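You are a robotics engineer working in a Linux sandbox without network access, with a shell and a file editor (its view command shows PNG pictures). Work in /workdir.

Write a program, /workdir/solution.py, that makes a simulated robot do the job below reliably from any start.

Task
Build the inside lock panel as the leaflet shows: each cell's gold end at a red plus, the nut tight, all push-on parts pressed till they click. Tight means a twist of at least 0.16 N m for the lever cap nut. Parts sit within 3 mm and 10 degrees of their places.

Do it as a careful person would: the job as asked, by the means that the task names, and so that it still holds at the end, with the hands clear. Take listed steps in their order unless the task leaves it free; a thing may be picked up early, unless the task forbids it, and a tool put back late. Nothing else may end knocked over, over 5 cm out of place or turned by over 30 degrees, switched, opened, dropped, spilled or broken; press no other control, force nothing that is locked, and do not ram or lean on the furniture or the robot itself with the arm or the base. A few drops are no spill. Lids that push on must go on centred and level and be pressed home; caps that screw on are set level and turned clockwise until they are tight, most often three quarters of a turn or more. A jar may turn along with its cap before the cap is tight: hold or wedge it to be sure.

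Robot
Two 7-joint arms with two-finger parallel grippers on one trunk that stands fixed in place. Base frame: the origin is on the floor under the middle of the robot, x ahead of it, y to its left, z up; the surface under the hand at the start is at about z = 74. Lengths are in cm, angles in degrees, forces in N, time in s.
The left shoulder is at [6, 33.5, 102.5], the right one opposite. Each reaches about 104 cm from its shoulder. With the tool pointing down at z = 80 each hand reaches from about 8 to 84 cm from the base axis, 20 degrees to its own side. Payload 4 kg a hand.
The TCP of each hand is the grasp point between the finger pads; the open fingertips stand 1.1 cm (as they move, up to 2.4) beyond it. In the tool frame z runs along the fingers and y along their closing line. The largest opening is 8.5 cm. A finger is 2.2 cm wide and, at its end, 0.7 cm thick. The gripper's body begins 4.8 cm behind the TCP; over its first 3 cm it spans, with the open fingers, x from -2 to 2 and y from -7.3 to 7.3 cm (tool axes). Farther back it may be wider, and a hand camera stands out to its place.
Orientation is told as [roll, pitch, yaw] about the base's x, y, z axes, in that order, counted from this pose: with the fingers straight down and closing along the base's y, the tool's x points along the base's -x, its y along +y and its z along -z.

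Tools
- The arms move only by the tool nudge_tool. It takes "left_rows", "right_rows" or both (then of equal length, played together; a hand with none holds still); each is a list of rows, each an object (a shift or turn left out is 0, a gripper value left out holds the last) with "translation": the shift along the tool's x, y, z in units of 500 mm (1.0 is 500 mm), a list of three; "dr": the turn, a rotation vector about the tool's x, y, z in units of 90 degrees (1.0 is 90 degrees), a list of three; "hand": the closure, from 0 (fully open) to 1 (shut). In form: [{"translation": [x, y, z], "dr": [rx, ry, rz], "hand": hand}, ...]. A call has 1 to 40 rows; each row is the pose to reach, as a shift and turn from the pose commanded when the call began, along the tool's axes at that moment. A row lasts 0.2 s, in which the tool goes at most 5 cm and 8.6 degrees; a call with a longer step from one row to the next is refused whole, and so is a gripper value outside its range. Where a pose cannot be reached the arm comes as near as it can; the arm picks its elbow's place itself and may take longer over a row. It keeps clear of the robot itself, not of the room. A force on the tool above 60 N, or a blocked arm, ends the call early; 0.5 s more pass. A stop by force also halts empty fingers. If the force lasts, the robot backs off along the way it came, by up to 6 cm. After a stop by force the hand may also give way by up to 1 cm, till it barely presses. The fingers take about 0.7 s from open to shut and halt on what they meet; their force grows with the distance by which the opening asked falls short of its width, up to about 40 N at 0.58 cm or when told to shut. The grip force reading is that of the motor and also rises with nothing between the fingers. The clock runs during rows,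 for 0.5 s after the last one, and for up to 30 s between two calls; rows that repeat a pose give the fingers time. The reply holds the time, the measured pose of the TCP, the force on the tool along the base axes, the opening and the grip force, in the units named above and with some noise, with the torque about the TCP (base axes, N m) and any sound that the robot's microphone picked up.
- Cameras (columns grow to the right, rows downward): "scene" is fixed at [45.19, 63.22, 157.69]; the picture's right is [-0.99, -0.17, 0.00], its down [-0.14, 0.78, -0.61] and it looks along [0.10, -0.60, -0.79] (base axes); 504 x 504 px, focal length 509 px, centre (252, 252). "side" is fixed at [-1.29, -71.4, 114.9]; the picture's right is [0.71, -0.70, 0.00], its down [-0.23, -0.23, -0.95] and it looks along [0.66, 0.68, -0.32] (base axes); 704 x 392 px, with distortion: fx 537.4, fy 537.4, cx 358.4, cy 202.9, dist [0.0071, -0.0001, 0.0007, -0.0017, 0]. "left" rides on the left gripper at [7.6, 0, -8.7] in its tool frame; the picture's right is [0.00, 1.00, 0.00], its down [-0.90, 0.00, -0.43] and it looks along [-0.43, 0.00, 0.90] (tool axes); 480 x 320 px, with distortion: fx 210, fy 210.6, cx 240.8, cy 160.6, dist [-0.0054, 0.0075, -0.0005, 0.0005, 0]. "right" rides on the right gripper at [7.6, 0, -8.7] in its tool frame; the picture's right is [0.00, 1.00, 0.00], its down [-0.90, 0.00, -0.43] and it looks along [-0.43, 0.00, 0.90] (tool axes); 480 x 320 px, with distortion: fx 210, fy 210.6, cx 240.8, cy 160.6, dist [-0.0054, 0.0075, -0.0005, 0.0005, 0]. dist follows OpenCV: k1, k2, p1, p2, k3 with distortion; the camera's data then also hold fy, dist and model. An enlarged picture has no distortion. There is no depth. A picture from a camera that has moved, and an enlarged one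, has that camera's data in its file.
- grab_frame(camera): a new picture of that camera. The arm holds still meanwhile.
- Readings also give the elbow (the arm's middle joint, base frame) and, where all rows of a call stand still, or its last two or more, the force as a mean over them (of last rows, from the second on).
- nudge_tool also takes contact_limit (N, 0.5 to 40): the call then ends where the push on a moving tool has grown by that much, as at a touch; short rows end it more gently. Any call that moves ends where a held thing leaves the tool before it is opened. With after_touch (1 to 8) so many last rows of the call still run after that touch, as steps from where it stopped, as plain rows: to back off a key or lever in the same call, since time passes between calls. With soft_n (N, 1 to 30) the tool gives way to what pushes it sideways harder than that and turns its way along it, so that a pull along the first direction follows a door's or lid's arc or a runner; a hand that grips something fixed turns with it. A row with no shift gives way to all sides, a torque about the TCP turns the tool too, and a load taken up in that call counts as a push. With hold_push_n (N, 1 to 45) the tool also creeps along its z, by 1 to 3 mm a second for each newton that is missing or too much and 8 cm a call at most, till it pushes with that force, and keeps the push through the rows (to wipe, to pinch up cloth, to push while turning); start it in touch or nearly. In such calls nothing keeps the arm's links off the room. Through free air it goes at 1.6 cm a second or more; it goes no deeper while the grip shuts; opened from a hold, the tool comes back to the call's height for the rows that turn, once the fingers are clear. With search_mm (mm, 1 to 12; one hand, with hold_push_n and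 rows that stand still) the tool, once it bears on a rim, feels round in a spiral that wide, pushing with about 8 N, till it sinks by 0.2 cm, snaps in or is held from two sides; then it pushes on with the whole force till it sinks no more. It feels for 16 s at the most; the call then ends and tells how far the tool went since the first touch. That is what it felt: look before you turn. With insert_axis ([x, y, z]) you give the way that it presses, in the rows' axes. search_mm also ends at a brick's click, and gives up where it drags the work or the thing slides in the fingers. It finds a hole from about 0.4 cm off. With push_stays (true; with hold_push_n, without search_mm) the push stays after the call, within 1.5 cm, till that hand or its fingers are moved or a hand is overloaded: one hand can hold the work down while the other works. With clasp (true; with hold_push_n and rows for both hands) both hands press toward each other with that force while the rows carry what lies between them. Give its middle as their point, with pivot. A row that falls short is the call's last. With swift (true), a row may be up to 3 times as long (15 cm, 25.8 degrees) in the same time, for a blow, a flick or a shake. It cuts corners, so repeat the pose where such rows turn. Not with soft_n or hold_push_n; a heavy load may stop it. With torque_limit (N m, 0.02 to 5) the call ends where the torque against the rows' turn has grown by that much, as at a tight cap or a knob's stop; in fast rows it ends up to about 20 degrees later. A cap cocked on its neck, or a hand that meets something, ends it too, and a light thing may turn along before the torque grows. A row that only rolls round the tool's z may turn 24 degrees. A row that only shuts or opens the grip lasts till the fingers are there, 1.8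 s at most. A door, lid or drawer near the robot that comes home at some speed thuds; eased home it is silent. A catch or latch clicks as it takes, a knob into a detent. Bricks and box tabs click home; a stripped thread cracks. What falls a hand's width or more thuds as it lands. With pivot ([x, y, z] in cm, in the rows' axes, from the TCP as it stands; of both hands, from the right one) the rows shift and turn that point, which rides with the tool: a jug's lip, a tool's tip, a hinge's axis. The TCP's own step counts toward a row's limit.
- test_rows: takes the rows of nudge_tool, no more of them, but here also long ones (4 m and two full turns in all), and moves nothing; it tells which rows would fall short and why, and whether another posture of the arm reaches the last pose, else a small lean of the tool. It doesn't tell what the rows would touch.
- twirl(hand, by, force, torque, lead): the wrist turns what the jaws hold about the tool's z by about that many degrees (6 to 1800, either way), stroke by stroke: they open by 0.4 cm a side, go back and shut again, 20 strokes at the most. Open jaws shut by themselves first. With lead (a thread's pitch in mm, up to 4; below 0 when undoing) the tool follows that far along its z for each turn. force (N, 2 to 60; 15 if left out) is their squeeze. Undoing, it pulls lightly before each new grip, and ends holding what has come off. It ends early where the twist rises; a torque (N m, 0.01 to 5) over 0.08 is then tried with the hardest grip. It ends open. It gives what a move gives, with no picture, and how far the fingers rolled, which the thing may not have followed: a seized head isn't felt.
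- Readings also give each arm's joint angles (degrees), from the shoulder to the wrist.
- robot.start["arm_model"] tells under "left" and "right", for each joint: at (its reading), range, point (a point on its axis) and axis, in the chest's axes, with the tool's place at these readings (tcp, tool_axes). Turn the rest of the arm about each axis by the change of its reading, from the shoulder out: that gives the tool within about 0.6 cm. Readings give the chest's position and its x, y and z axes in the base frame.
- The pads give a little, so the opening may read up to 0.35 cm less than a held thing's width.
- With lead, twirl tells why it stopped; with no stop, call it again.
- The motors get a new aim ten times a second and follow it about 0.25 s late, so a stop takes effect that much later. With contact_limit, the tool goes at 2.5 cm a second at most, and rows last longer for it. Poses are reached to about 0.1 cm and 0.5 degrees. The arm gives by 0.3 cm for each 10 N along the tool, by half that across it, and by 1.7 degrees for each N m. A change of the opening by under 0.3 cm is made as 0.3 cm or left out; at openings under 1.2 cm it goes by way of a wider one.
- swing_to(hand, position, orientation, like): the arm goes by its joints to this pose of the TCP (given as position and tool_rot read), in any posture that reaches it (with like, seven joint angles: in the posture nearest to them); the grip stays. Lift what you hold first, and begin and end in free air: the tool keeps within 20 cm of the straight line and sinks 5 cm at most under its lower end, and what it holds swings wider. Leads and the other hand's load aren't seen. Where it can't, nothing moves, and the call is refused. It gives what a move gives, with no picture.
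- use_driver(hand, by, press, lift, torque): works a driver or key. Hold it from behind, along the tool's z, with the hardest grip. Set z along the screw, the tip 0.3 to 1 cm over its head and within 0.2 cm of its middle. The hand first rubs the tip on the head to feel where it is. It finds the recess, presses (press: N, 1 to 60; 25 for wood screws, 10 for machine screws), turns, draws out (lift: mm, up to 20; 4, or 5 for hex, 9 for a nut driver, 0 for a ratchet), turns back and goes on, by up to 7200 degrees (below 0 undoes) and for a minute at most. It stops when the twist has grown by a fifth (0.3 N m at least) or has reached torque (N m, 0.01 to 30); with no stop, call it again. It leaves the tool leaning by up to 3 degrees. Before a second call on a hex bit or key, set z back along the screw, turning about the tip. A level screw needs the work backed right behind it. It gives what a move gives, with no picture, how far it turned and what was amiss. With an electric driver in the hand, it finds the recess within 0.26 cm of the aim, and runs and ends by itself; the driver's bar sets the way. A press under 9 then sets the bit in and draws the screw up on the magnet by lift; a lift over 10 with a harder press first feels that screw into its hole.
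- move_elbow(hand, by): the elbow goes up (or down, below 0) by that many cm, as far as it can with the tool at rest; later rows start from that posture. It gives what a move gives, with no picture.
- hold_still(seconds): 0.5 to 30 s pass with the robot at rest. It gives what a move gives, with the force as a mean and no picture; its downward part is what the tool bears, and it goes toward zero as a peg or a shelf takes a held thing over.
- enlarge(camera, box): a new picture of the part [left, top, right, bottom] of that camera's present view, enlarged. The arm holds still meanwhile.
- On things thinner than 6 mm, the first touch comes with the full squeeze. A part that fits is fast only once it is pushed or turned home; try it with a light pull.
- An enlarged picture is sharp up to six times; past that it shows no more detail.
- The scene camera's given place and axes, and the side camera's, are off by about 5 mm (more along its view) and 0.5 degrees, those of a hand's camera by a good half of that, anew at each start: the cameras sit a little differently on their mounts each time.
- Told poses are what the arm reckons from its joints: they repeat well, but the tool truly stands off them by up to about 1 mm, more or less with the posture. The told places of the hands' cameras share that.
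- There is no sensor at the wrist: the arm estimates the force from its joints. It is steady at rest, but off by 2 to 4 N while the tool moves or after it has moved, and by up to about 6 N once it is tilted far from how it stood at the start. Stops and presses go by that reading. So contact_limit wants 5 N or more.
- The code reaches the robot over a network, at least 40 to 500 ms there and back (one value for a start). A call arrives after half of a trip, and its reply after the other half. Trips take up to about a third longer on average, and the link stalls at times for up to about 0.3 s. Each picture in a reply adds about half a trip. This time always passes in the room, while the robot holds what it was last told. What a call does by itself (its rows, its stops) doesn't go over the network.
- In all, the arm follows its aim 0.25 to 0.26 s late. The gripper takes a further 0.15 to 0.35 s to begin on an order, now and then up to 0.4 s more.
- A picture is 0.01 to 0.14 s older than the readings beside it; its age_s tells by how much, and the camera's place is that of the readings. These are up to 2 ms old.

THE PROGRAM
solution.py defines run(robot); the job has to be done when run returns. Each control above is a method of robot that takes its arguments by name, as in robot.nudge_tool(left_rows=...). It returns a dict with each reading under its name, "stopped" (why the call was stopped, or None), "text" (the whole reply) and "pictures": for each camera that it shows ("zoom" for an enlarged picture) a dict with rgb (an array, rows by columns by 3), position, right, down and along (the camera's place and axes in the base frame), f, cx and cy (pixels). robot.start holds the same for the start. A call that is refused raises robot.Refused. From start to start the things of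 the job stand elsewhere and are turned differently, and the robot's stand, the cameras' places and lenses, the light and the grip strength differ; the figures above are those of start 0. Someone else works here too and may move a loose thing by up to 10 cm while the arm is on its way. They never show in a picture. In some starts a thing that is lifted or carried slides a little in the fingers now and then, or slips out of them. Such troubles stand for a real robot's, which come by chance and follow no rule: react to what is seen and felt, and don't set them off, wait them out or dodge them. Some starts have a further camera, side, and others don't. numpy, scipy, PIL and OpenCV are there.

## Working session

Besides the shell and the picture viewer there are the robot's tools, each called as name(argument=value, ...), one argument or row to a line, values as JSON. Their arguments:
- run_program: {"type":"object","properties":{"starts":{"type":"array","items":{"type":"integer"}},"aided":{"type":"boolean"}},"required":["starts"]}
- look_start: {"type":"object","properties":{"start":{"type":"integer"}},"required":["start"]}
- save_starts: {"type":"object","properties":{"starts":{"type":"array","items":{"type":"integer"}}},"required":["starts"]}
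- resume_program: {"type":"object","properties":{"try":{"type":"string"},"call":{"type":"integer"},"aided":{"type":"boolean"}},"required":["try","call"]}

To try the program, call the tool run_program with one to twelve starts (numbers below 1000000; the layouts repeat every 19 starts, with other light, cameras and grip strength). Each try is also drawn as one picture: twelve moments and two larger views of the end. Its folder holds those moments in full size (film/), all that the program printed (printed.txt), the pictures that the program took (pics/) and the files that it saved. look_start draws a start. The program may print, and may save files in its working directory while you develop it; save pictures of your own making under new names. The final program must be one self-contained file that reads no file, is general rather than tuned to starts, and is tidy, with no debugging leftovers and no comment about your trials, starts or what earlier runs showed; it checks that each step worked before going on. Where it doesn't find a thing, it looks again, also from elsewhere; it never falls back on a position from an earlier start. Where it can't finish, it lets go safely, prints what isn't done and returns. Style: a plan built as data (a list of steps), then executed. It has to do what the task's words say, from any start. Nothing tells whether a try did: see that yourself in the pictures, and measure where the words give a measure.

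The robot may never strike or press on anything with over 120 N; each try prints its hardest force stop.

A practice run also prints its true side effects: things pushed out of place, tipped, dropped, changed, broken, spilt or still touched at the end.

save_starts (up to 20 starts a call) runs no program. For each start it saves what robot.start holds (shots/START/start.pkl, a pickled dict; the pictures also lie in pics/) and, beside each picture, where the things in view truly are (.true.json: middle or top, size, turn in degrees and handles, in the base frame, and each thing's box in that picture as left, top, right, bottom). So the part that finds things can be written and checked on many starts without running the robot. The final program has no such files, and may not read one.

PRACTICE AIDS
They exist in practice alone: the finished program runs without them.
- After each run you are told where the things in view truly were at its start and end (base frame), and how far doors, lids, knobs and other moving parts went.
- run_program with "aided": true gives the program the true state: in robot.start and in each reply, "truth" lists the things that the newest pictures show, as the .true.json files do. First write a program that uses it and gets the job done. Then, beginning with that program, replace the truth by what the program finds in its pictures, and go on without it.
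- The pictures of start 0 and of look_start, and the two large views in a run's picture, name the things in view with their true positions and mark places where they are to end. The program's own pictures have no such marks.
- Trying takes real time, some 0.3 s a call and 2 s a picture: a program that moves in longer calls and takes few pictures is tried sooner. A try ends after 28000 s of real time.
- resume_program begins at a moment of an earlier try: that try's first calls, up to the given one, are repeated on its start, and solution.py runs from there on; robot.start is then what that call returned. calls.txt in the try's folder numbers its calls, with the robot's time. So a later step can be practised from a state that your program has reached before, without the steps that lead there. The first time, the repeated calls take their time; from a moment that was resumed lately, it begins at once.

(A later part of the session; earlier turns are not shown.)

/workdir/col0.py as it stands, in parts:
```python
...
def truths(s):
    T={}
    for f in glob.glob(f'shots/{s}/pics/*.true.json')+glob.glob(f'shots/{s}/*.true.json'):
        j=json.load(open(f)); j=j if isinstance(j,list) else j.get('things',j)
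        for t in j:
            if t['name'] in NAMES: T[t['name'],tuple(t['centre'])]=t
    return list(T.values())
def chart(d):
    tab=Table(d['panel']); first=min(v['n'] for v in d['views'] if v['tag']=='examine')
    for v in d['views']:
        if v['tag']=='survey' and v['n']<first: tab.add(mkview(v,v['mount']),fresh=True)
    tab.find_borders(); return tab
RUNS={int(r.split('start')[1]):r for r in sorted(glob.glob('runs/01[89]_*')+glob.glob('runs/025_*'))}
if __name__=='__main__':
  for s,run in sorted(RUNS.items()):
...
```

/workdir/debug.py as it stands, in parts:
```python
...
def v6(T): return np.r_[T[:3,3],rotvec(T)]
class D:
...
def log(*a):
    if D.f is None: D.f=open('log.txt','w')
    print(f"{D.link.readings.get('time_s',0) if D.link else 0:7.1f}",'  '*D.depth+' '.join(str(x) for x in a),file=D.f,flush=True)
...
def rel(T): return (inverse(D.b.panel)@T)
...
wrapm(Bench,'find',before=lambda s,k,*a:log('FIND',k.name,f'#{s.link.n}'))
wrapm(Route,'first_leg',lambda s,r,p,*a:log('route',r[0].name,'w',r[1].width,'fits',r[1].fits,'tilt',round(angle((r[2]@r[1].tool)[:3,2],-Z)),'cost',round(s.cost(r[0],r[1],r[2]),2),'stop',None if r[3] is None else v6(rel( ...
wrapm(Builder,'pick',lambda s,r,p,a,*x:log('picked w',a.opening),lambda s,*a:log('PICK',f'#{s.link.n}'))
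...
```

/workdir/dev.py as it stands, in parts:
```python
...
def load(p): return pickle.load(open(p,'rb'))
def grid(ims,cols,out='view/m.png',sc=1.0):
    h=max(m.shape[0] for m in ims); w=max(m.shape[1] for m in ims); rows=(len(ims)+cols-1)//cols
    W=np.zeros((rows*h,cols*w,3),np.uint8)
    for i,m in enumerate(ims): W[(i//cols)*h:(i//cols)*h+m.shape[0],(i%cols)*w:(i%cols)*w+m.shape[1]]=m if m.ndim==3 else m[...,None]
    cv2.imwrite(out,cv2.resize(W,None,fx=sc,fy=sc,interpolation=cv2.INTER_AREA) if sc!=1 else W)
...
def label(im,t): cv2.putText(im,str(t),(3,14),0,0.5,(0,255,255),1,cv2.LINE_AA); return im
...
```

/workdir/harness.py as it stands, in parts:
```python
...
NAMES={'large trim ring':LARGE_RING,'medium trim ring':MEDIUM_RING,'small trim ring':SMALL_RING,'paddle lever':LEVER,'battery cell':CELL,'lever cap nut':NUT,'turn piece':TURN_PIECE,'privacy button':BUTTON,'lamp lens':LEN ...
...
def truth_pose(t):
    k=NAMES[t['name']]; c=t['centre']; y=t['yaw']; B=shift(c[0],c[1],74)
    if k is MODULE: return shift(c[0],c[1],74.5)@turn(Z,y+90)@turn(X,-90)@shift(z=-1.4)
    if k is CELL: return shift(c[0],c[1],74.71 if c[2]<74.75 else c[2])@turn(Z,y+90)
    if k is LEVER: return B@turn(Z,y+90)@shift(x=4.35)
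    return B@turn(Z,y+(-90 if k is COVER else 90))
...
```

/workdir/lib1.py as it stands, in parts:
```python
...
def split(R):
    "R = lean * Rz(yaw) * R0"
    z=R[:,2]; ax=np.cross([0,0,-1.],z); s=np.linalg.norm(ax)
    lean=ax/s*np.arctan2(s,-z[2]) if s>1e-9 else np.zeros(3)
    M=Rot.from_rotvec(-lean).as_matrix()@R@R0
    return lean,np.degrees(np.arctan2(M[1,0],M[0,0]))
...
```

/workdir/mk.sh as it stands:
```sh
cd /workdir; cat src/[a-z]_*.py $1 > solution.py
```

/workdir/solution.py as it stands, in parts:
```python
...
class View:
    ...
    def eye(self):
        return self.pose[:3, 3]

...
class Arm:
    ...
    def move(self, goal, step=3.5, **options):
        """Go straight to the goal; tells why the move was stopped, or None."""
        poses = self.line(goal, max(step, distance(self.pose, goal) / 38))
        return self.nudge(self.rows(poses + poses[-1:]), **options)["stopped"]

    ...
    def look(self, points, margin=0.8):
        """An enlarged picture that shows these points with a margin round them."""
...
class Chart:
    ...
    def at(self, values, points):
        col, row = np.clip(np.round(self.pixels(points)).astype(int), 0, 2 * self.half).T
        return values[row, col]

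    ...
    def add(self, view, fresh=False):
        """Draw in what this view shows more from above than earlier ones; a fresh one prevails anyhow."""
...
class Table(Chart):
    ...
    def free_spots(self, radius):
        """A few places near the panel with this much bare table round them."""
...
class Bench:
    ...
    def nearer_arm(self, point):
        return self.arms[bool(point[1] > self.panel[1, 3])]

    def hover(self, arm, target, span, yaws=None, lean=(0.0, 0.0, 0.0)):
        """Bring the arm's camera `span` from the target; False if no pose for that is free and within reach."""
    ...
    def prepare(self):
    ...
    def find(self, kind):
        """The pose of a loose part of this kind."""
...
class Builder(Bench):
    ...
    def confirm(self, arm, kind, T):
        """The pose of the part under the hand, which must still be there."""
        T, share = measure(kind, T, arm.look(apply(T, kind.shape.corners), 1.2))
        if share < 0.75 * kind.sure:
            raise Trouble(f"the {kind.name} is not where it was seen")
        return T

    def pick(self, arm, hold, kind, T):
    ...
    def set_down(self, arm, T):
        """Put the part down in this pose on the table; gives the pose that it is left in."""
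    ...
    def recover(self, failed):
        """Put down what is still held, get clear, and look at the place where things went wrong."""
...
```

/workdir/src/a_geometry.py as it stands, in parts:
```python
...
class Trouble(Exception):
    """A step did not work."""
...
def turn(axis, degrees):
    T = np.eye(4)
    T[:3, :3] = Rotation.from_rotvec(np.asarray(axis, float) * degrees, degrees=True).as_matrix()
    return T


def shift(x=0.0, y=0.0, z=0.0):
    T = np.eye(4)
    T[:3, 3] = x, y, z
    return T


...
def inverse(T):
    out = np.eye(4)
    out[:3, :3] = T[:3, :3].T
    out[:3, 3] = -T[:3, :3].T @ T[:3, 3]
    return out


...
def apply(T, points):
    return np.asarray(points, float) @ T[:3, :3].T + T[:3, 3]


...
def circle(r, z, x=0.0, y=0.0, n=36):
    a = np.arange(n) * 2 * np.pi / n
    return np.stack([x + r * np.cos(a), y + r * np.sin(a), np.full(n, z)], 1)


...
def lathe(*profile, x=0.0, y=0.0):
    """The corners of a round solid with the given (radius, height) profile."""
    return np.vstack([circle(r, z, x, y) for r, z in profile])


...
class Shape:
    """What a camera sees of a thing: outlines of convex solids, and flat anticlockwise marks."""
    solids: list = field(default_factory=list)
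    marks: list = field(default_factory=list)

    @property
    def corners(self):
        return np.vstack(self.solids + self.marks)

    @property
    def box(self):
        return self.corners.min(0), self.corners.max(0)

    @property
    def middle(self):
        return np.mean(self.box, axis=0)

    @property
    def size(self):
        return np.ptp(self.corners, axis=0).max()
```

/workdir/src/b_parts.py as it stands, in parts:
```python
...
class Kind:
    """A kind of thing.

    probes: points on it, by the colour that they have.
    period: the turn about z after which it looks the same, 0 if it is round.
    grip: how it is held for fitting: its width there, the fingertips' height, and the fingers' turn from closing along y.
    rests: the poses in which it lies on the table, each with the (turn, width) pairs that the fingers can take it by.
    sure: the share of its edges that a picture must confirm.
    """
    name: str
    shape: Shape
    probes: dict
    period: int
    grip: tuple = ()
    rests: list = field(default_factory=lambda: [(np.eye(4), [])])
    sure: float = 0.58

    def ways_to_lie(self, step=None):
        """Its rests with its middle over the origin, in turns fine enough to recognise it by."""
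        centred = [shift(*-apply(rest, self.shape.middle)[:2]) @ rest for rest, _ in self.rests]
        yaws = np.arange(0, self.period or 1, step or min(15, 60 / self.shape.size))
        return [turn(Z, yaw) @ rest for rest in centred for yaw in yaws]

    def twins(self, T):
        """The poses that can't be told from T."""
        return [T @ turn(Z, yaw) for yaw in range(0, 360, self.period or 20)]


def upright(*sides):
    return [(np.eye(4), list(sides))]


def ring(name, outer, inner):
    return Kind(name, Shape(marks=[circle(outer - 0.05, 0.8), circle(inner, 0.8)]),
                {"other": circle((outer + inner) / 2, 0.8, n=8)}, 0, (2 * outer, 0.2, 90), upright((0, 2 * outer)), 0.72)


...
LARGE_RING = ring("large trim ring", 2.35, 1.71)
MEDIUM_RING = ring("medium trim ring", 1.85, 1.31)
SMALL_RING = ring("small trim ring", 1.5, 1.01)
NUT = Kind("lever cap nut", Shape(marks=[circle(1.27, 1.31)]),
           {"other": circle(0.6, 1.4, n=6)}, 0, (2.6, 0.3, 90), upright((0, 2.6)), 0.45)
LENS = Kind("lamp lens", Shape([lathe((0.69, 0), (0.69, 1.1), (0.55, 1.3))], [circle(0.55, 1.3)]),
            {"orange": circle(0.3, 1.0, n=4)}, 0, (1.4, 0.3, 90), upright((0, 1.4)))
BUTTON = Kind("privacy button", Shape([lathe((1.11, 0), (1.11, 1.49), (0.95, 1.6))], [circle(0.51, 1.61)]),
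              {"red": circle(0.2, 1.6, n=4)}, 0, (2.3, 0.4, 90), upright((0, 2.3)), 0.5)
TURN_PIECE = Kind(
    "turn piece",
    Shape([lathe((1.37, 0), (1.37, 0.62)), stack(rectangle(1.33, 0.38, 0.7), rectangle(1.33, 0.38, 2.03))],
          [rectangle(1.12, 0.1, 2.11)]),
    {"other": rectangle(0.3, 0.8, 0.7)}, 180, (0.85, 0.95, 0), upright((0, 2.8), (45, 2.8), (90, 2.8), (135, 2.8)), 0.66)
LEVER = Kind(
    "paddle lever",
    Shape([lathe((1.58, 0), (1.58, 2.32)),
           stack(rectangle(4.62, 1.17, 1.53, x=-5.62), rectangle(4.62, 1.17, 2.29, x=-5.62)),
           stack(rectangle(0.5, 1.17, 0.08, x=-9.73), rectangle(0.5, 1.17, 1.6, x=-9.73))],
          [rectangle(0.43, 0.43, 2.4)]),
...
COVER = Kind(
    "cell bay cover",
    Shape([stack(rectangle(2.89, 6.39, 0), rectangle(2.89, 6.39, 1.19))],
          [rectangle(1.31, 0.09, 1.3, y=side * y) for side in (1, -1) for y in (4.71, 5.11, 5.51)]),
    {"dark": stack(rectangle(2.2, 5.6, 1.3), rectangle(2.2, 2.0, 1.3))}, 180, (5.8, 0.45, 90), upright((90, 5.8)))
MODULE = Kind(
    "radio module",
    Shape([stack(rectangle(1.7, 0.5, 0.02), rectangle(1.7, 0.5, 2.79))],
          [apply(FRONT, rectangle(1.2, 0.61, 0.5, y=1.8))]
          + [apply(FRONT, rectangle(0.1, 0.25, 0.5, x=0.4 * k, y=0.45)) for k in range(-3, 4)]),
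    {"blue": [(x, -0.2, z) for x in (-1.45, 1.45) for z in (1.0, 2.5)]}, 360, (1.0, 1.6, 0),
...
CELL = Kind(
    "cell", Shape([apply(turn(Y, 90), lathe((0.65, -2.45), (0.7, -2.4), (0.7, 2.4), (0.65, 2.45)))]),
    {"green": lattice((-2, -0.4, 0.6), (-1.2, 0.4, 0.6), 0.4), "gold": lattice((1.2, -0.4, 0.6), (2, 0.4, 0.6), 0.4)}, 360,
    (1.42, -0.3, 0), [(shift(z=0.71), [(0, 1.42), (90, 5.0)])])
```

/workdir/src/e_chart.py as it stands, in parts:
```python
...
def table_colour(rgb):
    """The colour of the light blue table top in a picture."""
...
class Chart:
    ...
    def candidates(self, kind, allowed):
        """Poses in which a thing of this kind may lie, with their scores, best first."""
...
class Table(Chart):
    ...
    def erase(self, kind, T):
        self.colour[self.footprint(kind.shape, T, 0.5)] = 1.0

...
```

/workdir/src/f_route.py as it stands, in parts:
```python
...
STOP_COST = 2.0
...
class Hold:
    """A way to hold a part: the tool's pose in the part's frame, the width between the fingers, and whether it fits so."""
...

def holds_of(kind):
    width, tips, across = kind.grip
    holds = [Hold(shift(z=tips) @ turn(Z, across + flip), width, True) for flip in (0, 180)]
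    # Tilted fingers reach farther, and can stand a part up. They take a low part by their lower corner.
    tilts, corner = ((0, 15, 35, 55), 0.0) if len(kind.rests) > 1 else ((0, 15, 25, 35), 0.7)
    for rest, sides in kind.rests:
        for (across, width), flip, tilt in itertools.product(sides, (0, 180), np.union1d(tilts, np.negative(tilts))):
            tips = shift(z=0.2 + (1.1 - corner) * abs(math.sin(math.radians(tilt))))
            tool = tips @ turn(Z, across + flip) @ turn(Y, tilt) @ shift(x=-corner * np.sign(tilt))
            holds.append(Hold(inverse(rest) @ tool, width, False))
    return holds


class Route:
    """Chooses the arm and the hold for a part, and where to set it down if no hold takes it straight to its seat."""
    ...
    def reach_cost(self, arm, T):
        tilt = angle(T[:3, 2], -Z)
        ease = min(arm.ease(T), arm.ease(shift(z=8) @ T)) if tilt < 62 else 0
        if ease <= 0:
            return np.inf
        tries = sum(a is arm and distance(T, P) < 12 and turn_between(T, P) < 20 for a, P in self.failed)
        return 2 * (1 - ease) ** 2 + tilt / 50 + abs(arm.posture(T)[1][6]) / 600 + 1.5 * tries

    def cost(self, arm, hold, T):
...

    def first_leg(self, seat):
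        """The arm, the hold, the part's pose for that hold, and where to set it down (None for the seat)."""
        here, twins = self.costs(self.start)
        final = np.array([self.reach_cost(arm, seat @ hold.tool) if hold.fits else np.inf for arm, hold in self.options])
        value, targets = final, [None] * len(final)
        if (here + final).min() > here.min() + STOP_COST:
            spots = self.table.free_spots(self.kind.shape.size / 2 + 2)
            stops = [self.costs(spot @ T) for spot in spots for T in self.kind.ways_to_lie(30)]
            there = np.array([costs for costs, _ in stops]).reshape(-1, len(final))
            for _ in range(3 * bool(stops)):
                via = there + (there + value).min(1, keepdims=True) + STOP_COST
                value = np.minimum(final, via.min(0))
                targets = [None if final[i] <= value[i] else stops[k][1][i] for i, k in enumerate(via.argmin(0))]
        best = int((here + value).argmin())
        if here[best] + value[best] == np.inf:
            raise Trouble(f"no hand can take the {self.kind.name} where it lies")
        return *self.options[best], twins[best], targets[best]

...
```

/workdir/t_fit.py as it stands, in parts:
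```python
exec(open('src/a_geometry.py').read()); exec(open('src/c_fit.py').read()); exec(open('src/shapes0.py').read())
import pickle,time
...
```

```bash
cd /workdir && ./py col0.py 2>&1 | cut -c1-260
```

```text
0 ['large 0.23 +0.00', 'small 0.21 +0.06', 'lever 0.20 +0.29'] bare99 [0.03 0.04] l b-r [0.27 0.33 0.41] g [ 99. 159. 187.] r b-r [0.38 0.47 0.57] g [141. 204. 231.]
1 ['large 0.19 +0.23', 'small 0.22 -0.22', 'lever 0.20 +0.29'] bare99 [0.02 0.03] l b-r [0.31 0.37 0.46] g [103. 170. 201.] r b-r [0.33 0.37 0.45] g [116. 168. 202.]
2 ['large 0.21 +0.14', 'small 0.18 +0.14', 'lever 0.26 +0.32'] bare99 [0.02 0.03] l b-r [0.27 0.34 0.41] g [106. 161. 182.] r b-r [0.27 0.31 0.38] g [107. 164. 192.]
3 ['large 0.20 +0.35', 'small 0.20 +0.20', 'lever 0.27 +0.30'] bare99 [0.02 0.03] l b-r [0.31 0.38 0.47] g [102. 168. 195.] r b-r [0.31 0.34 0.41] g [113. 164. 186.]
4 ['large 0.21 +0.19', 'small 0.22 +0.18', 'lever 0.22 +0.20'] bare99 [0.03 0.04] l b-r [0.28 0.36 0.44] g [129. 202. 233.] r b-r [0.32 0.36 0.49] g [ 99. 170. 197.]
5 ['large 0.21 +0.30', 'small 0.21 +0.32', 'lever 0.21 +0.26'] bare99 [0.02 0.03] l b-r [0.29 0.35 0.42] g [106. 163. 195.] r b-r [0.27 0.32 0.41] g [115. 172. 205.]
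6 ['large 0.14 +0.18', 'small 0.12 +0.20', 'lever 0.13 +0.19'] bare99 [0.06 0.09] l b-r [0.2  0.27 0.36] g [109. 188. 227.] r b-r [-0.15  0.18  0.27] g [141. 193. 221.]
7 ['large 0.16 +0.13', 'small 0.20 -0.05', 'lever 0.20 +0.16'] bare99 [0.07 0.1 ] l b-r [0.22 0.24 0.41] g [171. 199. 213.] r b-r [0.3  0.33 0.44] g [110. 160. 178.]
8 ['large 0.19 +0.11', 'small 0.22 +0.16', 'lever 0.27 +0.15'] bare99 [0.03 0.03] l b-r [0.32 0.39 0.43] g [ 99. 155. 175.] r b-r [0.33 0.36 0.42] g [121. 186. 225.]
9 ['large 0.18 +0.37', 'small 0.18 +0.41', 'lever 0.21 +0.39'] bare99 [0.02 0.03] l b-r [0.27 0.31 0.36] g [ 89. 150. 181.] r b-r [0.29 0.31 0.35] g [100. 149. 180.]
10 ['large 0.19 +0.00', 'small 0.19 +0.08', 'lever 0.21 +0.12'] bare99 [0.07 0.09] l b-r [0.24 0.3  0.51] g [122. 197. 218.] r b-r [0.22 0.3  0.42] g [129. 190. 224.]
11 ['large 0.20 +0.19', 'small 0.18 +0.11', 'lever 0.23 +0.29'] bare99 [0.03 0.05] l b-r [0.23 0.32 0.44] g [115. 205. 236.] r b-r [0.31 0.36 0.47] g [119. 166. 186.]
12 ['large 0.17 +0.33', 'small 0.21 +0.35', 'lever 0.21 +0.30'] bare99 [0.03 0.03] l b-r [0.25 0.3  0.4 ] g [ 93. 169. 192.] r b-r [-0.05  0.39  0.46] g [128. 185. 221.]
13 ['large 0.23 +0.11', 'small 0.19 +0.24', 'lever 0.24 +0.29'] bare99 [0.02 0.03] l b-r [0.31 0.37 0.46] g [116. 171. 216.] r b-r [-0.08  0.35  0.47] g [116. 181. 211.]
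14 ['large 0.20 +0.27', 'small 0.20 +0.35', 'lever 0.20 +0.29'] bare99 [0.02 0.03] l b-r [0.31 0.35 0.41] g [103. 149. 181.] r b-r [0.3  0.33 0.37] g [112. 159. 185.]
15 ['large 0.16 +0.18', 'small 0.17 +0.26', 'lever 0.17 +0.21'] bare99 [0.02 0.03] l b-r [0.21 0.26 0.3 ] g [132. 191. 229.] r b-r [0.35 0.38 0.41] g [110. 159. 186.]
16 ['large 0.18 +0.31', 'small 0.20 +0.26', 'lever 0.22 +0.02'] bare99 [0.02 0.03] l b-r [0.28 0.32 0.39] g [129. 177. 200.] r b-r [0.24 0.27 0.33] g [111. 169. 207.]
17 ['large 0.13 +0.24', 'small 0.14 +0.16', 'lever 0.20 +0.12'] bare99 [0.03 0.06] l b-r [0.27 0.36 0.44] g [101. 160. 196.] r b-r [0.15 0.21 0.3 ] g [131. 211. 229.]
18 ['large 0.10 +0.05', 'small 0.11 +0.05', 'lever 0.14 +0.06'] bare99 [0.07 0.1 ] l b-r [0.   0.25 0.4 ] g [147. 239. 256.] r b-r [-0.02  0.29  0.42] g [143. 210. 243.]
```

```bash
cd /workdir && cat chv.py; ./py chv.py 025_start18; cat > sv0.py <<'E'
exec(open('dev.py').read())
d=load(f'runs/{sys.argv[1]}/data.pkl')
first=min(v['n'] for v in d['views'] if v['tag']=='examine')
ims=[label(np.ascontiguousarray(v['rgb'][:,:,::-1]),f"{v['n']} {v['arm']} {table_colour(v['rgb'].astype(np.float32)).round()}") for v in d['views'] if v['tag']=='survey' and v['n']<first]
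grid(ims,3,'view/m2.png',0.6)
E
./py sv0.py 025_start18
```

```text
exec(open('dev.py').read())
ims=[]
for run in sys.argv[1:]:
    d=load(f'runs/{run}/data.pkl'); tab=Table(d['panel']); 
    for v in d['views']:
        if v['tag']=='survey' and v['n']<70: tab.add(mkview(v,v['mount']),fresh=True)
    tab.find_borders(); im=(np.clip(tab.colour*120,0,255)).astype(np.uint8)[:,:,::-1].copy(); im[~tab.open,2]=255; ims.append(np.rot90(im))
grid(ims,1)
```

View /workdir/view/m2.png

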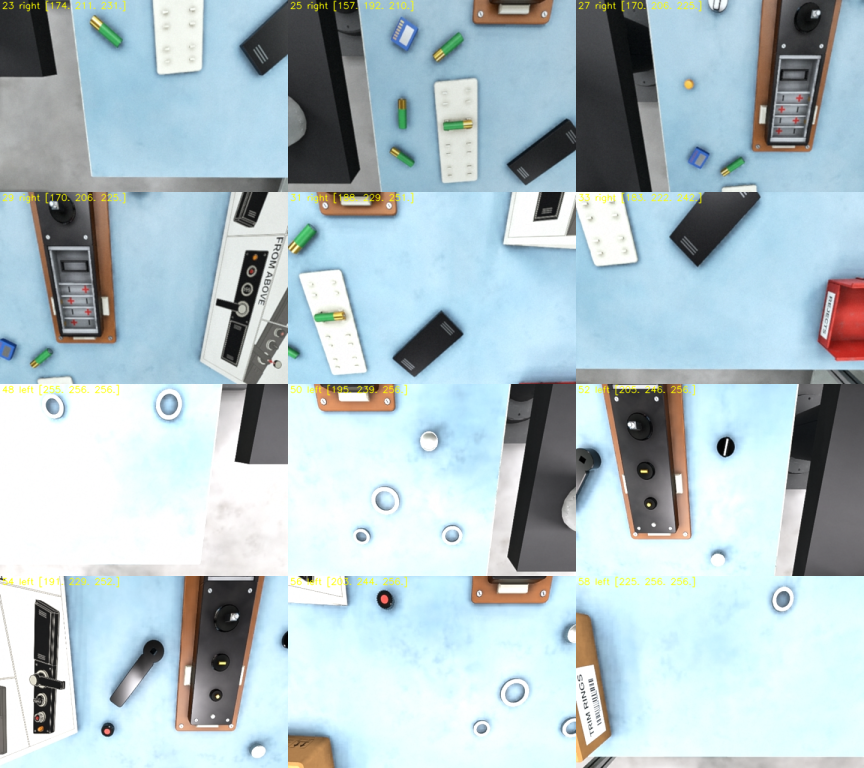

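```bash
cd /workdir && for r in runs/01[5-9]_* runs/02*; do [ -f $r/log.txt ] && grep -H -E "inspect TROUBLE" $r/log.txt | sed -E 's#runs/##; s#/log.txt:##' | cut -c1-120; done; ls runs | tr '\n' ' '
```

```text
019_start3  621.9     inspect TROUBLE the large trim ring has shifted in the fingers
002_start0 003_start0 004_start0 005_start0 005_start1 006_start13 007_start0 007_start1 007_start11 007_start14 007_start16 007_start18 007_start2 007_start3 007_start4 007_start6 007_start8 007_start9 008_start14 009_start0 010_start0 011_start3 012_start3 013_start3 014_start3 015_start3 016_start3 017_start0 018_start0 018_start1 018_start2 018_start4 019_start10 019_start11 019_start3 019_start5 019_start6 019_start7 019_start8 019_start9 020_start7 021_start7 022_start7 023_start7 024_start7 025_start11 025_start12 025_start13 025_start14 025_start15 025_start16 025_start17 025_start18 025_start6 025_start7 025_start9 
```

```bash
cd /workdir && cat harness.py | head -30; cat vw.py; cat exp.py | head -40; ls runs/025_start16; cat runs/025_start16/*.txt | grep -v "^ *[0-9]" | tail -5 | cut -c1-300
```

```text
import pickle
NAMES={'large trim ring':LARGE_RING,'medium trim ring':MEDIUM_RING,'small trim ring':SMALL_RING,'paddle lever':LEVER,'battery cell':CELL,'lever cap nut':NUT,'turn piece':TURN_PIECE,'privacy button':BUTTON,'lamp lens':LENS,'radio module':MODULE,'cell bay cover':COVER}
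ROUND=(LARGE_RING,MEDIUM_RING,SMALL_RING,NUT,LENS,BUTTON)
np.set_printoptions(precision=2,suppress=True,linewidth=200)
def truth_pose(t):
    k=NAMES[t['name']]; c=t['centre']; y=t['yaw']; B=shift(c[0],c[1],74)
    if k is MODULE: return shift(c[0],c[1],74.5)@turn(Z,y+90)@turn(X,-90)@shift(z=-1.4)
    if k is CELL: return shift(c[0],c[1],74.71 if c[2]<74.75 else c[2])@turn(Z,y+90)
    if k is LEVER: return B@turn(Z,y+90)@shift(x=4.35)
    return B@turn(Z,y+(-90 if k is COVER else 90))
def v6(T): return np.r_[T[:3,3],rotvec(T)]
class H:
    def __init__(s,robot):
        for n in('left','right'):
            if n not in robot.start['pictures']: robot.start['pictures'][n]=robot.grab_frame(camera=n)['pictures'][n]
        s.link=Link(robot); s.L,s.R=Arm(s.link,'left'),Arm(s.link,'right'); s.views=[]; s.truth={}; s.note(); s.logf=open('log.txt','w')
        call=s.link.call
        def logged(control,**a):
            r=call(control,**a); s.note()
            extra=[l for l in r['text'].splitlines() if not l.startswith(('time_s','left_','right_','chest','stops so far')) and 'joints allow' not in l]
            s.extra=[l.split(': the force on the tool changed')[0][:300] for l in extra if control!='enlarge']
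            if s.extra: print(r.get('time_s'),control,s.extra,file=s.logf,flush=True)
            return r
        s.link.call=logged
    def note(s):
        for t in s.link.readings.get('truth',[]): s.truth[t['name'],tuple(np.round(t['centre']))]=t
    def keep(s,tag,arm,v,**kw):
        s.views.append(dict(tag=tag,arm=arm.name,told=v.told,f=v.f,centre=v.centre,rgb=v.rgb.astype(np.uint8),tool=arm.pose,opening=arm.opening,mount=arm.mount,**kw)); return v
    def save(s): pickle.dump(dict(views=s.views,panel={a.name:getattr(a,'panel',None) for a in(s.L,s.R)}),open('data.pkl','wb'))
    def park(s,a):
# usage: vw.py run:n,n,... [run:n...]   (n = call number, or a tag)
from dev import *
K={k.name:k for k in list(globals().values()) if isinstance(k,Kind)}
ims=[]; sc=0.7
for arg in sys.argv[1:]:
    if ':' not in arg: sc=float(arg); continue
    run,sel=arg.split(':'); sel=sel.split(','); d=load(f'runs/{run}/data.pkl')
    for v in d['views']:
        if str(v['n']) in sel or v['tag'] in sel:
            w=mkview(v,v['mount'])
            if 'panel' in v:
                w.blockers=v['blockers']; S=Shape(marks=v['marks']); im=draw(w,S,v['panel'])
            else: im=draw(w,K[v['kind']].shape,v['P']) if 'P' in v else bgr(w)
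            ims.append(label(im,f"{run[4:]} {v['n']} {v['tag']}"))
grid(ims,4 if sc>0.55 else 6,sc=sc)

np.set_printoptions(precision=2, suppress=True, linewidth=200)
def run(robot):
    link=Link(robot); a=Arm.__new__(Arm); a.link=link; a.name='left'; a.offset=np.zeros(3); a.mount=np.eye(4)
    T0=a.pose; print(T0[:3,3],a.reading('joint angles'))
    def tr():
        r=link.call('enlarge',camera='left',box=[140,60,340,260]); return [(t['centre'],t['tilt']) for t in r['truth'] if t['name'] in('lever cap nut',)]
    def heard(r): return [l for l in r['text'].splitlines() if l.startswith('heard')]
    def pull():
        z=a.pose[2,3]; a.nudge([{'translation':[0,0,-k*0.2/50]} for k in (1,2,3,4,4,4)]); f=a.reading('force')[2]; return round(a.pose[2,3]-z,2),f
    def tr():
        r=link.call('enlarge',camera='left',box=[100,0,380,260]); return [(t['name'][:6],t['centre'],t['tilt']) for t in r['truth'] if t['name'] in('lever cap nut','inside panel shell','paddle lever','large trim ring')]
    S=shift(0,0.15,-0.6)@T0; a.move(S); a.settle(S); print(a.reading('force')); a.move(shift(0,0.15,-2.0)@T0,0.1,contact_limit=5); a.push(5)
    a.move(a.pose@turn(Z,45)); print((a.pose-T0)[:3,3],a.reading('force'),tr())
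    for k in range(8):
        a.nudge([{'translation':[0,0,-0.15/50]}]*3); print((a.pose-T0)[:3,3],a.reading('force'),tr())
calls.txt
data.pkl
film
film.png
log.txt
pics
printed.txt
solution.py
the cell bay cover does not go onto its seat
the right hand was stopped on its way: stopped in row 5 (right hand): the held thing left the tool; the commanded pose is now the measured one
the privacy button was not found
Stopped, as the privacy button was not found. Not fitted: privacy button, turn piece, paddle lever, lever cap nut.
```

```bash
cd /workdir && for r in runs/0*; do n=$(grep -c "left the tool" $r/calls.txt 2>/dev/null); m=$(grep -E "left the tool|slipped" $r/printed.txt 2>/dev/null | wc -l); [ "$n$m" != "00" ] && echo $r $n $m; done; for r in runs/01[89]* runs/025*; do grep -E "left the tool" $r/log.txt | grep -v TROUBLE | cut -c1-110 | sed "s#^#$(basename $r) #"; done; grep -h -B0 -A12 "left the tool" runs/025_start16/log.txt | cut -c1-200 | head -30
```

```text
runs/018_start4 0 1
runs/019_start10 0 1
runs/025_start13 0 4
runs/025_start16 0 1
runs/025_start9 0 2
018_start4   143.2     #75 nudge r {} tip [ 10.83 -23.39  11.6 ] F [-1.5, 1.6, 0.1] w 0.0 ['stopped in row 5 (right hand)
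019_start10   976.1     #533 nudge r {} tip [-13.34  32.84  11.6 ] F [1.0, -0.3, 1.6] w 0.0 ['heard: thud', 'stopped in ro
025_start13   170.8     #93 nudge r {'contact_limit': 12} tip [-13.5   -5.32   3.07] F [0.7, -0.2, 4.3] w 0.0 ['stopped in
025_start13   552.7     #340 nudge r {} tip [ 12.75 -32.51   5.73] F [-1.3, -1.9, 2.2] w 4.2 ['stopped in row 3 (right han
025_start13   743.0     #442 swing r {} tip [-9.57 -3.35  9.75] F [-2.1, -0.5, 1.0] w 2.31 ['heard: thud', 'stopped (right
025_start13  1150.6     #699 swing l {} tip [-9.83  4.47 11.62] F [-0.7, 1.8, 0.1] w 0.0 ['heard: thud', 'stopped (left ha
025_start16   846.9     #501 nudge r {} tip [ 11.66 -13.29  11.55] F [1.5, 0.4, -1.2] w 0.0 ['stopped in row 5 (right hand
025_start9   228.8     #98 swing l {} tip [-14.87 -10.13   8.74] F [-1.1, -2.1, -1.5] w 0.0 ['stopped (left hand): the he
025_start9   965.3     #503 swing l {} tip [-10.19   3.69   7.57] F [0.6, -1.4, 1.5] w 0.0 ['stopped (left hand): the hel
  846.9     #501 nudge r {} tip [ 11.66 -13.29  11.55] F [1.5, 0.4, -1.2] w 0.0 ['stopped in row 5 (right hand): the held thing left the tool; the commanded pose is now the measured one']
  846.9   insert TROUBLE the right hand was stopped on its way: stopped in row 5 (right hand): the held thing left the tool; the commanded pose is now the measured one
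  846.9   RECOVER #501
  851.3   FIND privacy button #505
  853.2       recognise privacy button #507 [10.06 -5.46  0.01 -0.08 -0.   -0.06] 0.0
  857.6       recognise privacy button #511 [  7.09 -14.26   0.02  -0.08  -0.    -0.06] 0.0
  869.8       recognise privacy button #516 [ 5.94 36.58 -0.05 -0.08 -0.   -0.06] 0.0
  874.4       recognise privacy button #520 [-8.89 33.66 -0.05 -0.08 -0.   -0.06] 0.0
  920.9       recognise privacy button #551 [  7.02 -14.34   0.02  -0.08  -0.    -0.06] 0.0
  924.4       recognise privacy button #555 [10.03 -5.56  0.01 -0.08 -0.   -0.06] 0.0
  934.8       recognise privacy button #560 [-8.87 33.65 -0.05 -0.08 -0.   -0.06] 0.0
  939.9       recognise privacy button #564 [ 9.51 42.71 -0.06 -0.08 -0.   -0.06] 0.0
  986.1       recognise privacy button #595 [  7.04 -14.3    0.02  -0.08  -0.    -0.06] 0.0
  996.0       recognise privacy button #600 [-8.86 33.66 -0.05 -0.08 -0.   -0.06] 0.0
```

```bash
cd /workdir && cp -r src src_bak_025 && python3 - <<'E'
import re
def sub(f,a,b,n=1):
    s=open(f).read(); assert s.count(a)>=1,(f,a); open(f,'w').write(s.replace(a,b) if n==0 else s.replace(a,b,n))
# steel parts by their edges alone
sub('src/b_parts.py','''    return Kind(name, Shape(marks=[circle(outer - 0.05, 0.8), circle(inner, 0.8)]),
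                {"other": circle((outer + inner) / 2, 0.8, n=8)}, 0, (2 * outer, 0.2, 90), upright((0, 2 * outer)), 0.72)''',
'''    return Kind(name, Shape(marks=[circle(outer - 0.05, 0.8), circle(inner, 0.8)]),
                {}, 0, (2 * outer, 0.2, 90), upright((0, 2 * outer)), 0.72)''')
E
cat > cand0.py <<'E'
exec(open('col0.py').read().split("if __name__")[0])
kinds=[globals()[a] for a in sys.argv[1:]]
ORDER=[MODULE,CELL,COVER,LARGE_RING,MEDIUM_RING,SMALL_RING,LENS,BUTTON,TURN_PIECE,LEVER,NUT]
for s,run in sorted(RUNS.items()):
    d=load(run+'/data.pkl'); tab=chart(d); out=[]; ts=truths(s)
    for k in ORDER:
        mine=[truth_pose(t) for t in ts if NAMES[t['name']] is k]
        if k in kinds:
            c=tab.candidates(k,tab.open)
            ok=[min(np.linalg.norm((apply(T,k.shape.middle)-apply(P,k.shape.middle))[:2]) for P in mine)<1.2 for _,T in c]
            good=max([x[0] for x,o in zip(c,ok) if o],default=0); bad=max([x[0] for x,o in zip(c,ok) if not o],default=0)
            out.append(f"{k.name[:6]} {good:.2f}/{bad:.2f}"+(f"!{ok.index(True) if True in ok else 'X'}" if not ok[0] else ''))
        for P in mine: tab.erase(k,P)
    print(s,*out)
E
./py cand0.py LARGE_RING MEDIUM_RING SMALL_RING NUT
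```

```text
0 large  0.62/0.54 medium 0.75/0.59 small  0.71/0.66 lever  0.70/0.36
1 large  0.74/0.58 medium 0.75/0.58 small  0.55/0.61!1 lever  0.63/0.39
2 large  0.78/0.58 medium 0.78/0.63 small  0.76/0.68 lever  0.73/0.38
3 large  0.79/0.54 medium 0.76/0.60 small  0.72/0.67 lever  0.70/0.41
4 large  0.72/0.52 medium 0.70/0.62 small  0.72/0.60 lever  0.69/0.38
5 large  0.79/0.53 medium 0.71/0.61 small  0.76/0.62 lever  0.58/0.40
6 large  0.73/0.56 medium 0.75/0.55 small  0.68/0.60 lever  0.56/0.50
7 large  0.68/0.49 medium 0.68/0.53 small  0.62/0.68!1 lever  0.62/0.38
8 large  0.78/0.60 medium 0.77/0.61 small  0.74/0.56 lever  0.70/0.37
9 large  0.80/0.60 medium 0.82/0.61 small  0.79/0.68 lever  0.76/0.41
10 large  0.62/0.55 medium 0.72/0.56 small  0.66/0.54 lever  0.73/0.42
11 large  0.72/0.47 medium 0.62/0.61 small  0.74/0.57 lever  0.77/0.44
12 large  0.77/0.58 medium 0.76/0.61 small  0.77/0.63 lever  0.71/0.40
13 large  0.73/0.51 medium 0.76/0.57 small  0.74/0.69 lever  0.78/0.38
14 large  0.78/0.56 medium 0.73/0.63 small  0.77/0.67 lever  0.69/0.40
15 large  0.72/0.49 medium 0.66/0.62 small  0.75/0.63 lever  0.66/0.41
16 large  0.78/0.59 medium 0.78/0.59 small  0.75/0.69 lever  0.74/0.39
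17 large  0.68/0.52 medium 0.71/0.58 small  0.73/0.55 lever  0.56/0.48
18 large  0.59/0.43 medium 0.52/0.56!3 small  0.65/0.66!1 lever  0.35/0.42!3
```

```bash
cd /workdir && cat > ed.py <<'E'
def sub(f,a,b,n=1):
    f='src/'+f if not f.startswith(('src/','debug')) else f
    s=open(f).read(); assert s.count(a)>=1,(f,a); assert n==0 or s.count(a)==1,('many',f,a); open(f,'w').write(s.replace(a,b))
def between(f,a,b,new):
    f='src/'+f if not f.startswith(('src/','debug')) else f
    s=open(f).read(); i=s.index(a); j=s.index(b,i) if b else len(s); open(f,'w').write(s[:i]+new+s[j:])
E
python3 - <<'E'
from ed import *
sub('b_parts.py','''                {}, 0, (2 * outer''','''                {"table": circle(0.3, 0.4, n=4)}, 0, (2 * outer''')
sub('a_geometry.py','''    @property
    def size(self):
        return np.ptp(self.corners, axis=0).max()
''','''    @property
    def size(self):
        return np.ptp(self.corners, axis=0).max()

    def laid(self, T):
        """The pose T, shifted so that the shape touches the ground with its middle over the origin."""
        return shift(*-apply(T, self.middle)[:2], -apply(T, self.corners)[:, 2].min()) @ T
''')
sub('b_parts.py','''    sure: the share of its edges that a picture must confirm.
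''','''    sure: the share of its edges that a picture must confirm.
    tipped: for a part that has fallen over, the pose that a hand rolls it to before it lets go.
    after: the fallen kind that it then is, or None if it has to be looked at.
    fallen: the kinds that it is when it has fallen over.
''')
sub('b_parts.py','''    sure: float = 0.58
''','''    sure: float = 0.58
    tipped: np.ndarray = None
    after: "Kind" = None
    fallen: list = field(default_factory=list)
''')
open('src/b_parts.py','a').write('''

def may_fall(kind, how, turned, width, probes, roll=75, after=None, period=360):
    """Add a way in which a part may lie after a fall. A roll about the table's y brings it nearer to upright."""
    rest, tipped = kind.shape.laid(turned), shift(z=0.15) @ kind.shape.laid(turn(Y, roll) @ turned)
    kind.fallen.append(Kind(f"{kind.name} {how}", kind.shape, probes, period, (), [(rest, [(0, width)])], kind.sure, tipped, after))
    return kind.fallen[-1]
''')
between('f_route.py','def holds_of(kind):','    for rest, sides','''def holds_of(kind):
    holds = []
    if kind.grip:
        width, tips, across = kind.grip
        holds = [Hold(shift(z=tips) @ turn(Z, across + flip), width, True) for flip in (0, 180)]
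    # Tilted fingers reach farther, and can roll a part over. Else they take a low part by their lower corner.
    rolls = len(kind.rests) > 1 or kind.tipped is not None
    tilts, corner = ((0, 15, 35, 55), 0.0) if rolls else ((0, 15, 25, 35), 0.7)
''')
between('f_route.py','    def first_leg(self, seat):',None,'''    def places(self, margin, poses):
        """These poses, at each of a few free spots on the table."""
        return [spot @ T for spot in self.table.free_spots(self.kind.shape.size / 2 + margin) for T in poses]

    def last_legs(self, seat):
        """For each option, the cost of ending with it and where: at the seat, or tipped over if the part has fallen."""
        if self.kind.tipped is None:
            return [(self.reach_cost(arm, seat @ hold.tool) if hold.fits else np.inf, seat) for arm, hold in self.options]
        ends = self.places(3, [turn(Z, yaw) @ self.kind.tipped for yaw in range(0, 360, 30)])
        return [min(((self.cost(arm, hold, T), T) for T in ends), key=lambda end: end[0], default=(np.inf, None))
                for arm, hold in self.options]

    def first_leg(self, seat):
        """The arm, the hold, the part's pose for that hold, where to take it, and whether this leg is the last."""
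        here, twins = self.costs(self.start)
        final, ends = zip(*self.last_legs(seat))
        value, targets = np.array(final), ends
        if (here + final).min() > here.min() + STOP_COST:
            stops = [self.costs(T) for T in self.places(2, self.kind.ways_to_lie(30))]
            there = np.array([costs for costs, _ in stops]).reshape(-1, len(final))
            for _ in range(3 * bool(stops)):
                via = there + (there + value).min(1, keepdims=True) + STOP_COST
                value = np.minimum(final, via.min(0))
                targets = [ends[i] if final[i] <= value[i] else stops[k][1][i] for i, k in enumerate(via.argmin(0))]
        best = int((here + value).argmin())
        if here[best] + value[best] == np.inf:
            raise Trouble(f"no hand can take the {self.kind.name} where it lies")
        return *self.options[best], twins[best], targets[best], final[best] <= value[best]

    def way_down(self, arm, hold):
        """The best pose in which to leave the held part on the table."""
        poses = self.places(3, self.kind.ways_to_lie(30))
        costs = [self.cost(arm, hold, T) for T in poses]
        if min(costs, default=np.inf) == np.inf:
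            raise Trouble(f"there is no room to put the {self.kind.name} down")
        return poses[int(np.argmin(costs))]
''')
sub('debug.py',"'stop',None if r[3] is None else v6(rel(r[3]))","'to',v6(rel(r[3])),'last',r[4]")
E
cat > exp.py <<'E'

_prepare=Builder.prepare
def _run(robot):
    b=Builder(robot); b.prepare()
    NUT.shape.solids.append(lathe((1.29,0),(1.29,1.3)))
    def shots(tag,spot,margin=3):
        spot=np.array([spot[0],spot[1],b.table.level]); arm=b.nearer_arm(spot); D.tag=tag
        b.hover(arm,spot,24); v=arm.look(spot,margin); b.table.add(arm.look(spot,9),fresh=True); D.views.pop()
        for t in v.rec['truth']:
            if np.hypot(*(np.array(t['centre'])-spot)[:2])<4: log('TRUTH',t['name'],np.array(t['centre'])-spot,t['yaw'],t['tilt'])
        arm.move(shift(0,9,0)@arm.pose); arm.look(spot,margin)
    for kind,width,first,roll,n in((LENS,1.4,np.eye(4),75,3),(BUTTON,2.3,np.eye(4),75,3),(NUT,2.6,np.eye(4),75,3),(TURN_PIECE,2.8,turn(Z,90),90,1),(MODULE,3.4,turn(Y,270)@turn(Z,90),90,3)):
        try:
            T=b.find(kind); shots('s0',T[:3,3])
            for i in range(n):
                k=may_fall(kind,str(i),turn(Y,90*i)@first,width,{},roll,None,0 if kind.period==0 and i%2==0 else 360); k.sure=0.15
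                if i: T=T@k.rests[0][0]
                last=False
                while not last:
                    arm,hold,T,goal,last=Route(b.table,b.arms,k,T,[]).first_leg(np.eye(4)); b.busy=arm
                    b.pick(arm,hold,k,T); T=b.set_down(arm,goal)
                T=goal@inverse(k.tipped); shots(f's{i+1}',T[:3,3])
        except Trouble as t: log('FAILED',t); b.recover([])
E
cat debug.py exp.py > tmp_dbg.py; sh mk.sh tmp_dbg.py; sed -i 's/for _ in range(5):\n            arm, hold, T, stop/XX/' solution.py; ./py -c "import solution" 2>&1 | tail -3; cat py
```

```text
#!/bin/sh
cd /workdir; PYTHONPATH=/workdir:$PYTHONPATH exec python "$@"
```

run_program(
  starts=[0,13],
  aided=true,
)

```text
start 0: the program ran to its end; ended at 846 s after 461 calls; force stops 0; side effects: none; picture: runs/026_start0/film.png
truly, at the start (base frame, cm): large trim ring middle [56.0, -0.9, 74.4], turned 81.0 degrees; medium trim ring middle [49.5, 18.9, 74.4], turned 29.0 degrees; small trim ring middle [74.5, 3.6, 74.4], turned -90.0 degrees; paddle lever middle [72.3, 30.4, 75.2], turned 141.0 degrees; battery cell middle [53.7, -15.4, 74.7], turned -114.0 degrees; battery cell middle [45.1, -24.8, 74.7], turned 12.0 degrees; battery cell middle [45.8, -33.1, 74.7], turned -165.0 degrees; battery cell middle [61.5, -31.8, 74.7], turned 9.0 degrees; lever cap nut middle [52.3, 11.9, 74.7], turned 144.0 degrees; turn piece middle [58.3, 24.2, 75.0], turned -163.0 degrees; privacy button middle [61.2, 37.1, 74.8], turned 13.0 degrees; lamp lens middle [60.5, -23.4, 74.6], turned 117.0 degrees; radio module middle [77.2, -15.5, 74.5], turned 127.0 degrees; cell bay cover middle [68.0, -33.7, 74.6], turned 93.0 degrees; cell rest middle [52.5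, -32.0, 74.5], turned -90.0 degrees; inside panel shell middle [64.0, 0.0, 78.1], turned -90.0 degrees
truly, at the end (base frame, cm): large trim ring middle [56.0, -0.9, 74.4], turned 81.0 degrees; medium trim ring middle [49.5, 18.9, 74.4], turned 29.0 degrees; small trim ring middle [74.5, 3.6, 74.4], turned -90.0 degrees; paddle lever middle [72.3, 30.4, 75.2], turned 141.0 degrees; battery cell middle [53.7, -15.4, 74.7], turned -114.0 degrees; battery cell middle [45.1, -24.8, 74.7], turned 12.0 degrees; battery cell middle [45.8, -33.1, 74.7], turned -165.0 degrees; battery cell middle [61.5, -31.8, 74.7], turned 9.0 degrees; lever cap nut middle [54.2, -8.2, 74.7], turned 64.0 degrees; turn piece middle [47.5, -12.1, 74.9], turned -120.0 degrees; privacy button middle [49.1, -7.2, 75.2], turned 90.0 degrees; lamp lens middle [46.6, 13.5, 74.6], turned -164.0 degrees; radio module middle [77.5, 21.5, 75.4], turned -60.0 degrees; cell bay cover middle [68.0, -33.7, 74.6], turned 93.0 degrees; trim ring carton middle [102.0, 50.0, 79.0], turned -93.0 degrees; inside panel shell middle [64.0, 0.0, 78.1], turned -90.0 degrees

start 13: the program ran to its end; ended at 549 s after 308 calls; force stops 0; side effects: none; picture: runs/026_start13/film.png
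truly, at the start (base frame, cm): large trim ring middle [75.6, 12.1, 74.4], turned 29.0 degrees; medium trim ring middle [49.4, 18.3, 74.4], turned -116.0 degrees; small trim ring middle [47.3, 27.9, 74.4], turned -57.0 degrees; paddle lever middle [58.9, 22.8, 75.2], turned 146.0 degrees; battery cell middle [59.9, -28.5, 74.7], turned 31.0 degrees; battery cell middle [52.5, -34.7, 75.3], turned -90.0 degrees; battery cell middle [63.4, -37.9, 74.7], turned -107.0 degrees; battery cell middle [57.7, -56.3, 74.7], turned -41.0 degrees; lever cap nut middle [77.6, 3.6, 74.7], turned 66.0 degrees; turn piece middle [76.1, -10.9, 75.0], turned -149.0 degrees; privacy button middle [52.4, -1.4, 74.8], turned -163.0 degrees; lamp lens middle [45.7, -36.8, 74.6], turned -152.0 degrees; radio module middle [44.4, -44.6, 74.5], turned -49.0 degrees; cell bay cover middle [76.7, -37.5, 74.6], turned -37.0 degrees; cell rest middle [52.5, -37.0, 74.5], turned -90.0 degrees; inside panel shell middle [64.0, -5.0, 78.1], turned -90.0 degrees
truly, at the end (base frame, cm): large trim ring middle [75.6, 12.1, 74.4], turned 29.0 degrees; medium trim ring middle [49.4, 18.3, 74.4], turned -116.0 degrees; small trim ring middle [47.3, 27.9, 74.4], turned -57.0 degrees; paddle lever middle [58.9, 22.8, 75.2], turned 146.0 degrees; battery cell middle [59.9, -28.5, 74.7], turned 31.0 degrees; battery cell middle [52.5, -34.7, 75.3], turned -90.0 degrees; battery cell middle [63.4, -37.9, 74.7], turned -107.0 degrees; battery cell middle [57.7, -56.3, 74.7], turned -41.0 degrees; lever cap nut middle [51.7, -4.9, 74.7], turned -167.0 degrees; turn piece middle [53.7, 12.7, 75.0], turned -151.0 degrees; privacy button middle [53.0, -13.8, 74.8], turned 176.0 degrees; lamp lens middle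 [50.8, -19.6, 74.6], turned -129.0 degrees; radio module middle [75.2, -11.5, 75.4], turned 109.0 degrees; cell bay cover middle [76.7, -37.5, 74.6], turned -37.0 degrees; inside panel shell middle [64.0, -5.0, 78.1], turned -90.0 degrees; panel leaflet middle [95.3, 1.6, 87.3], turned -85.0 degrees
```

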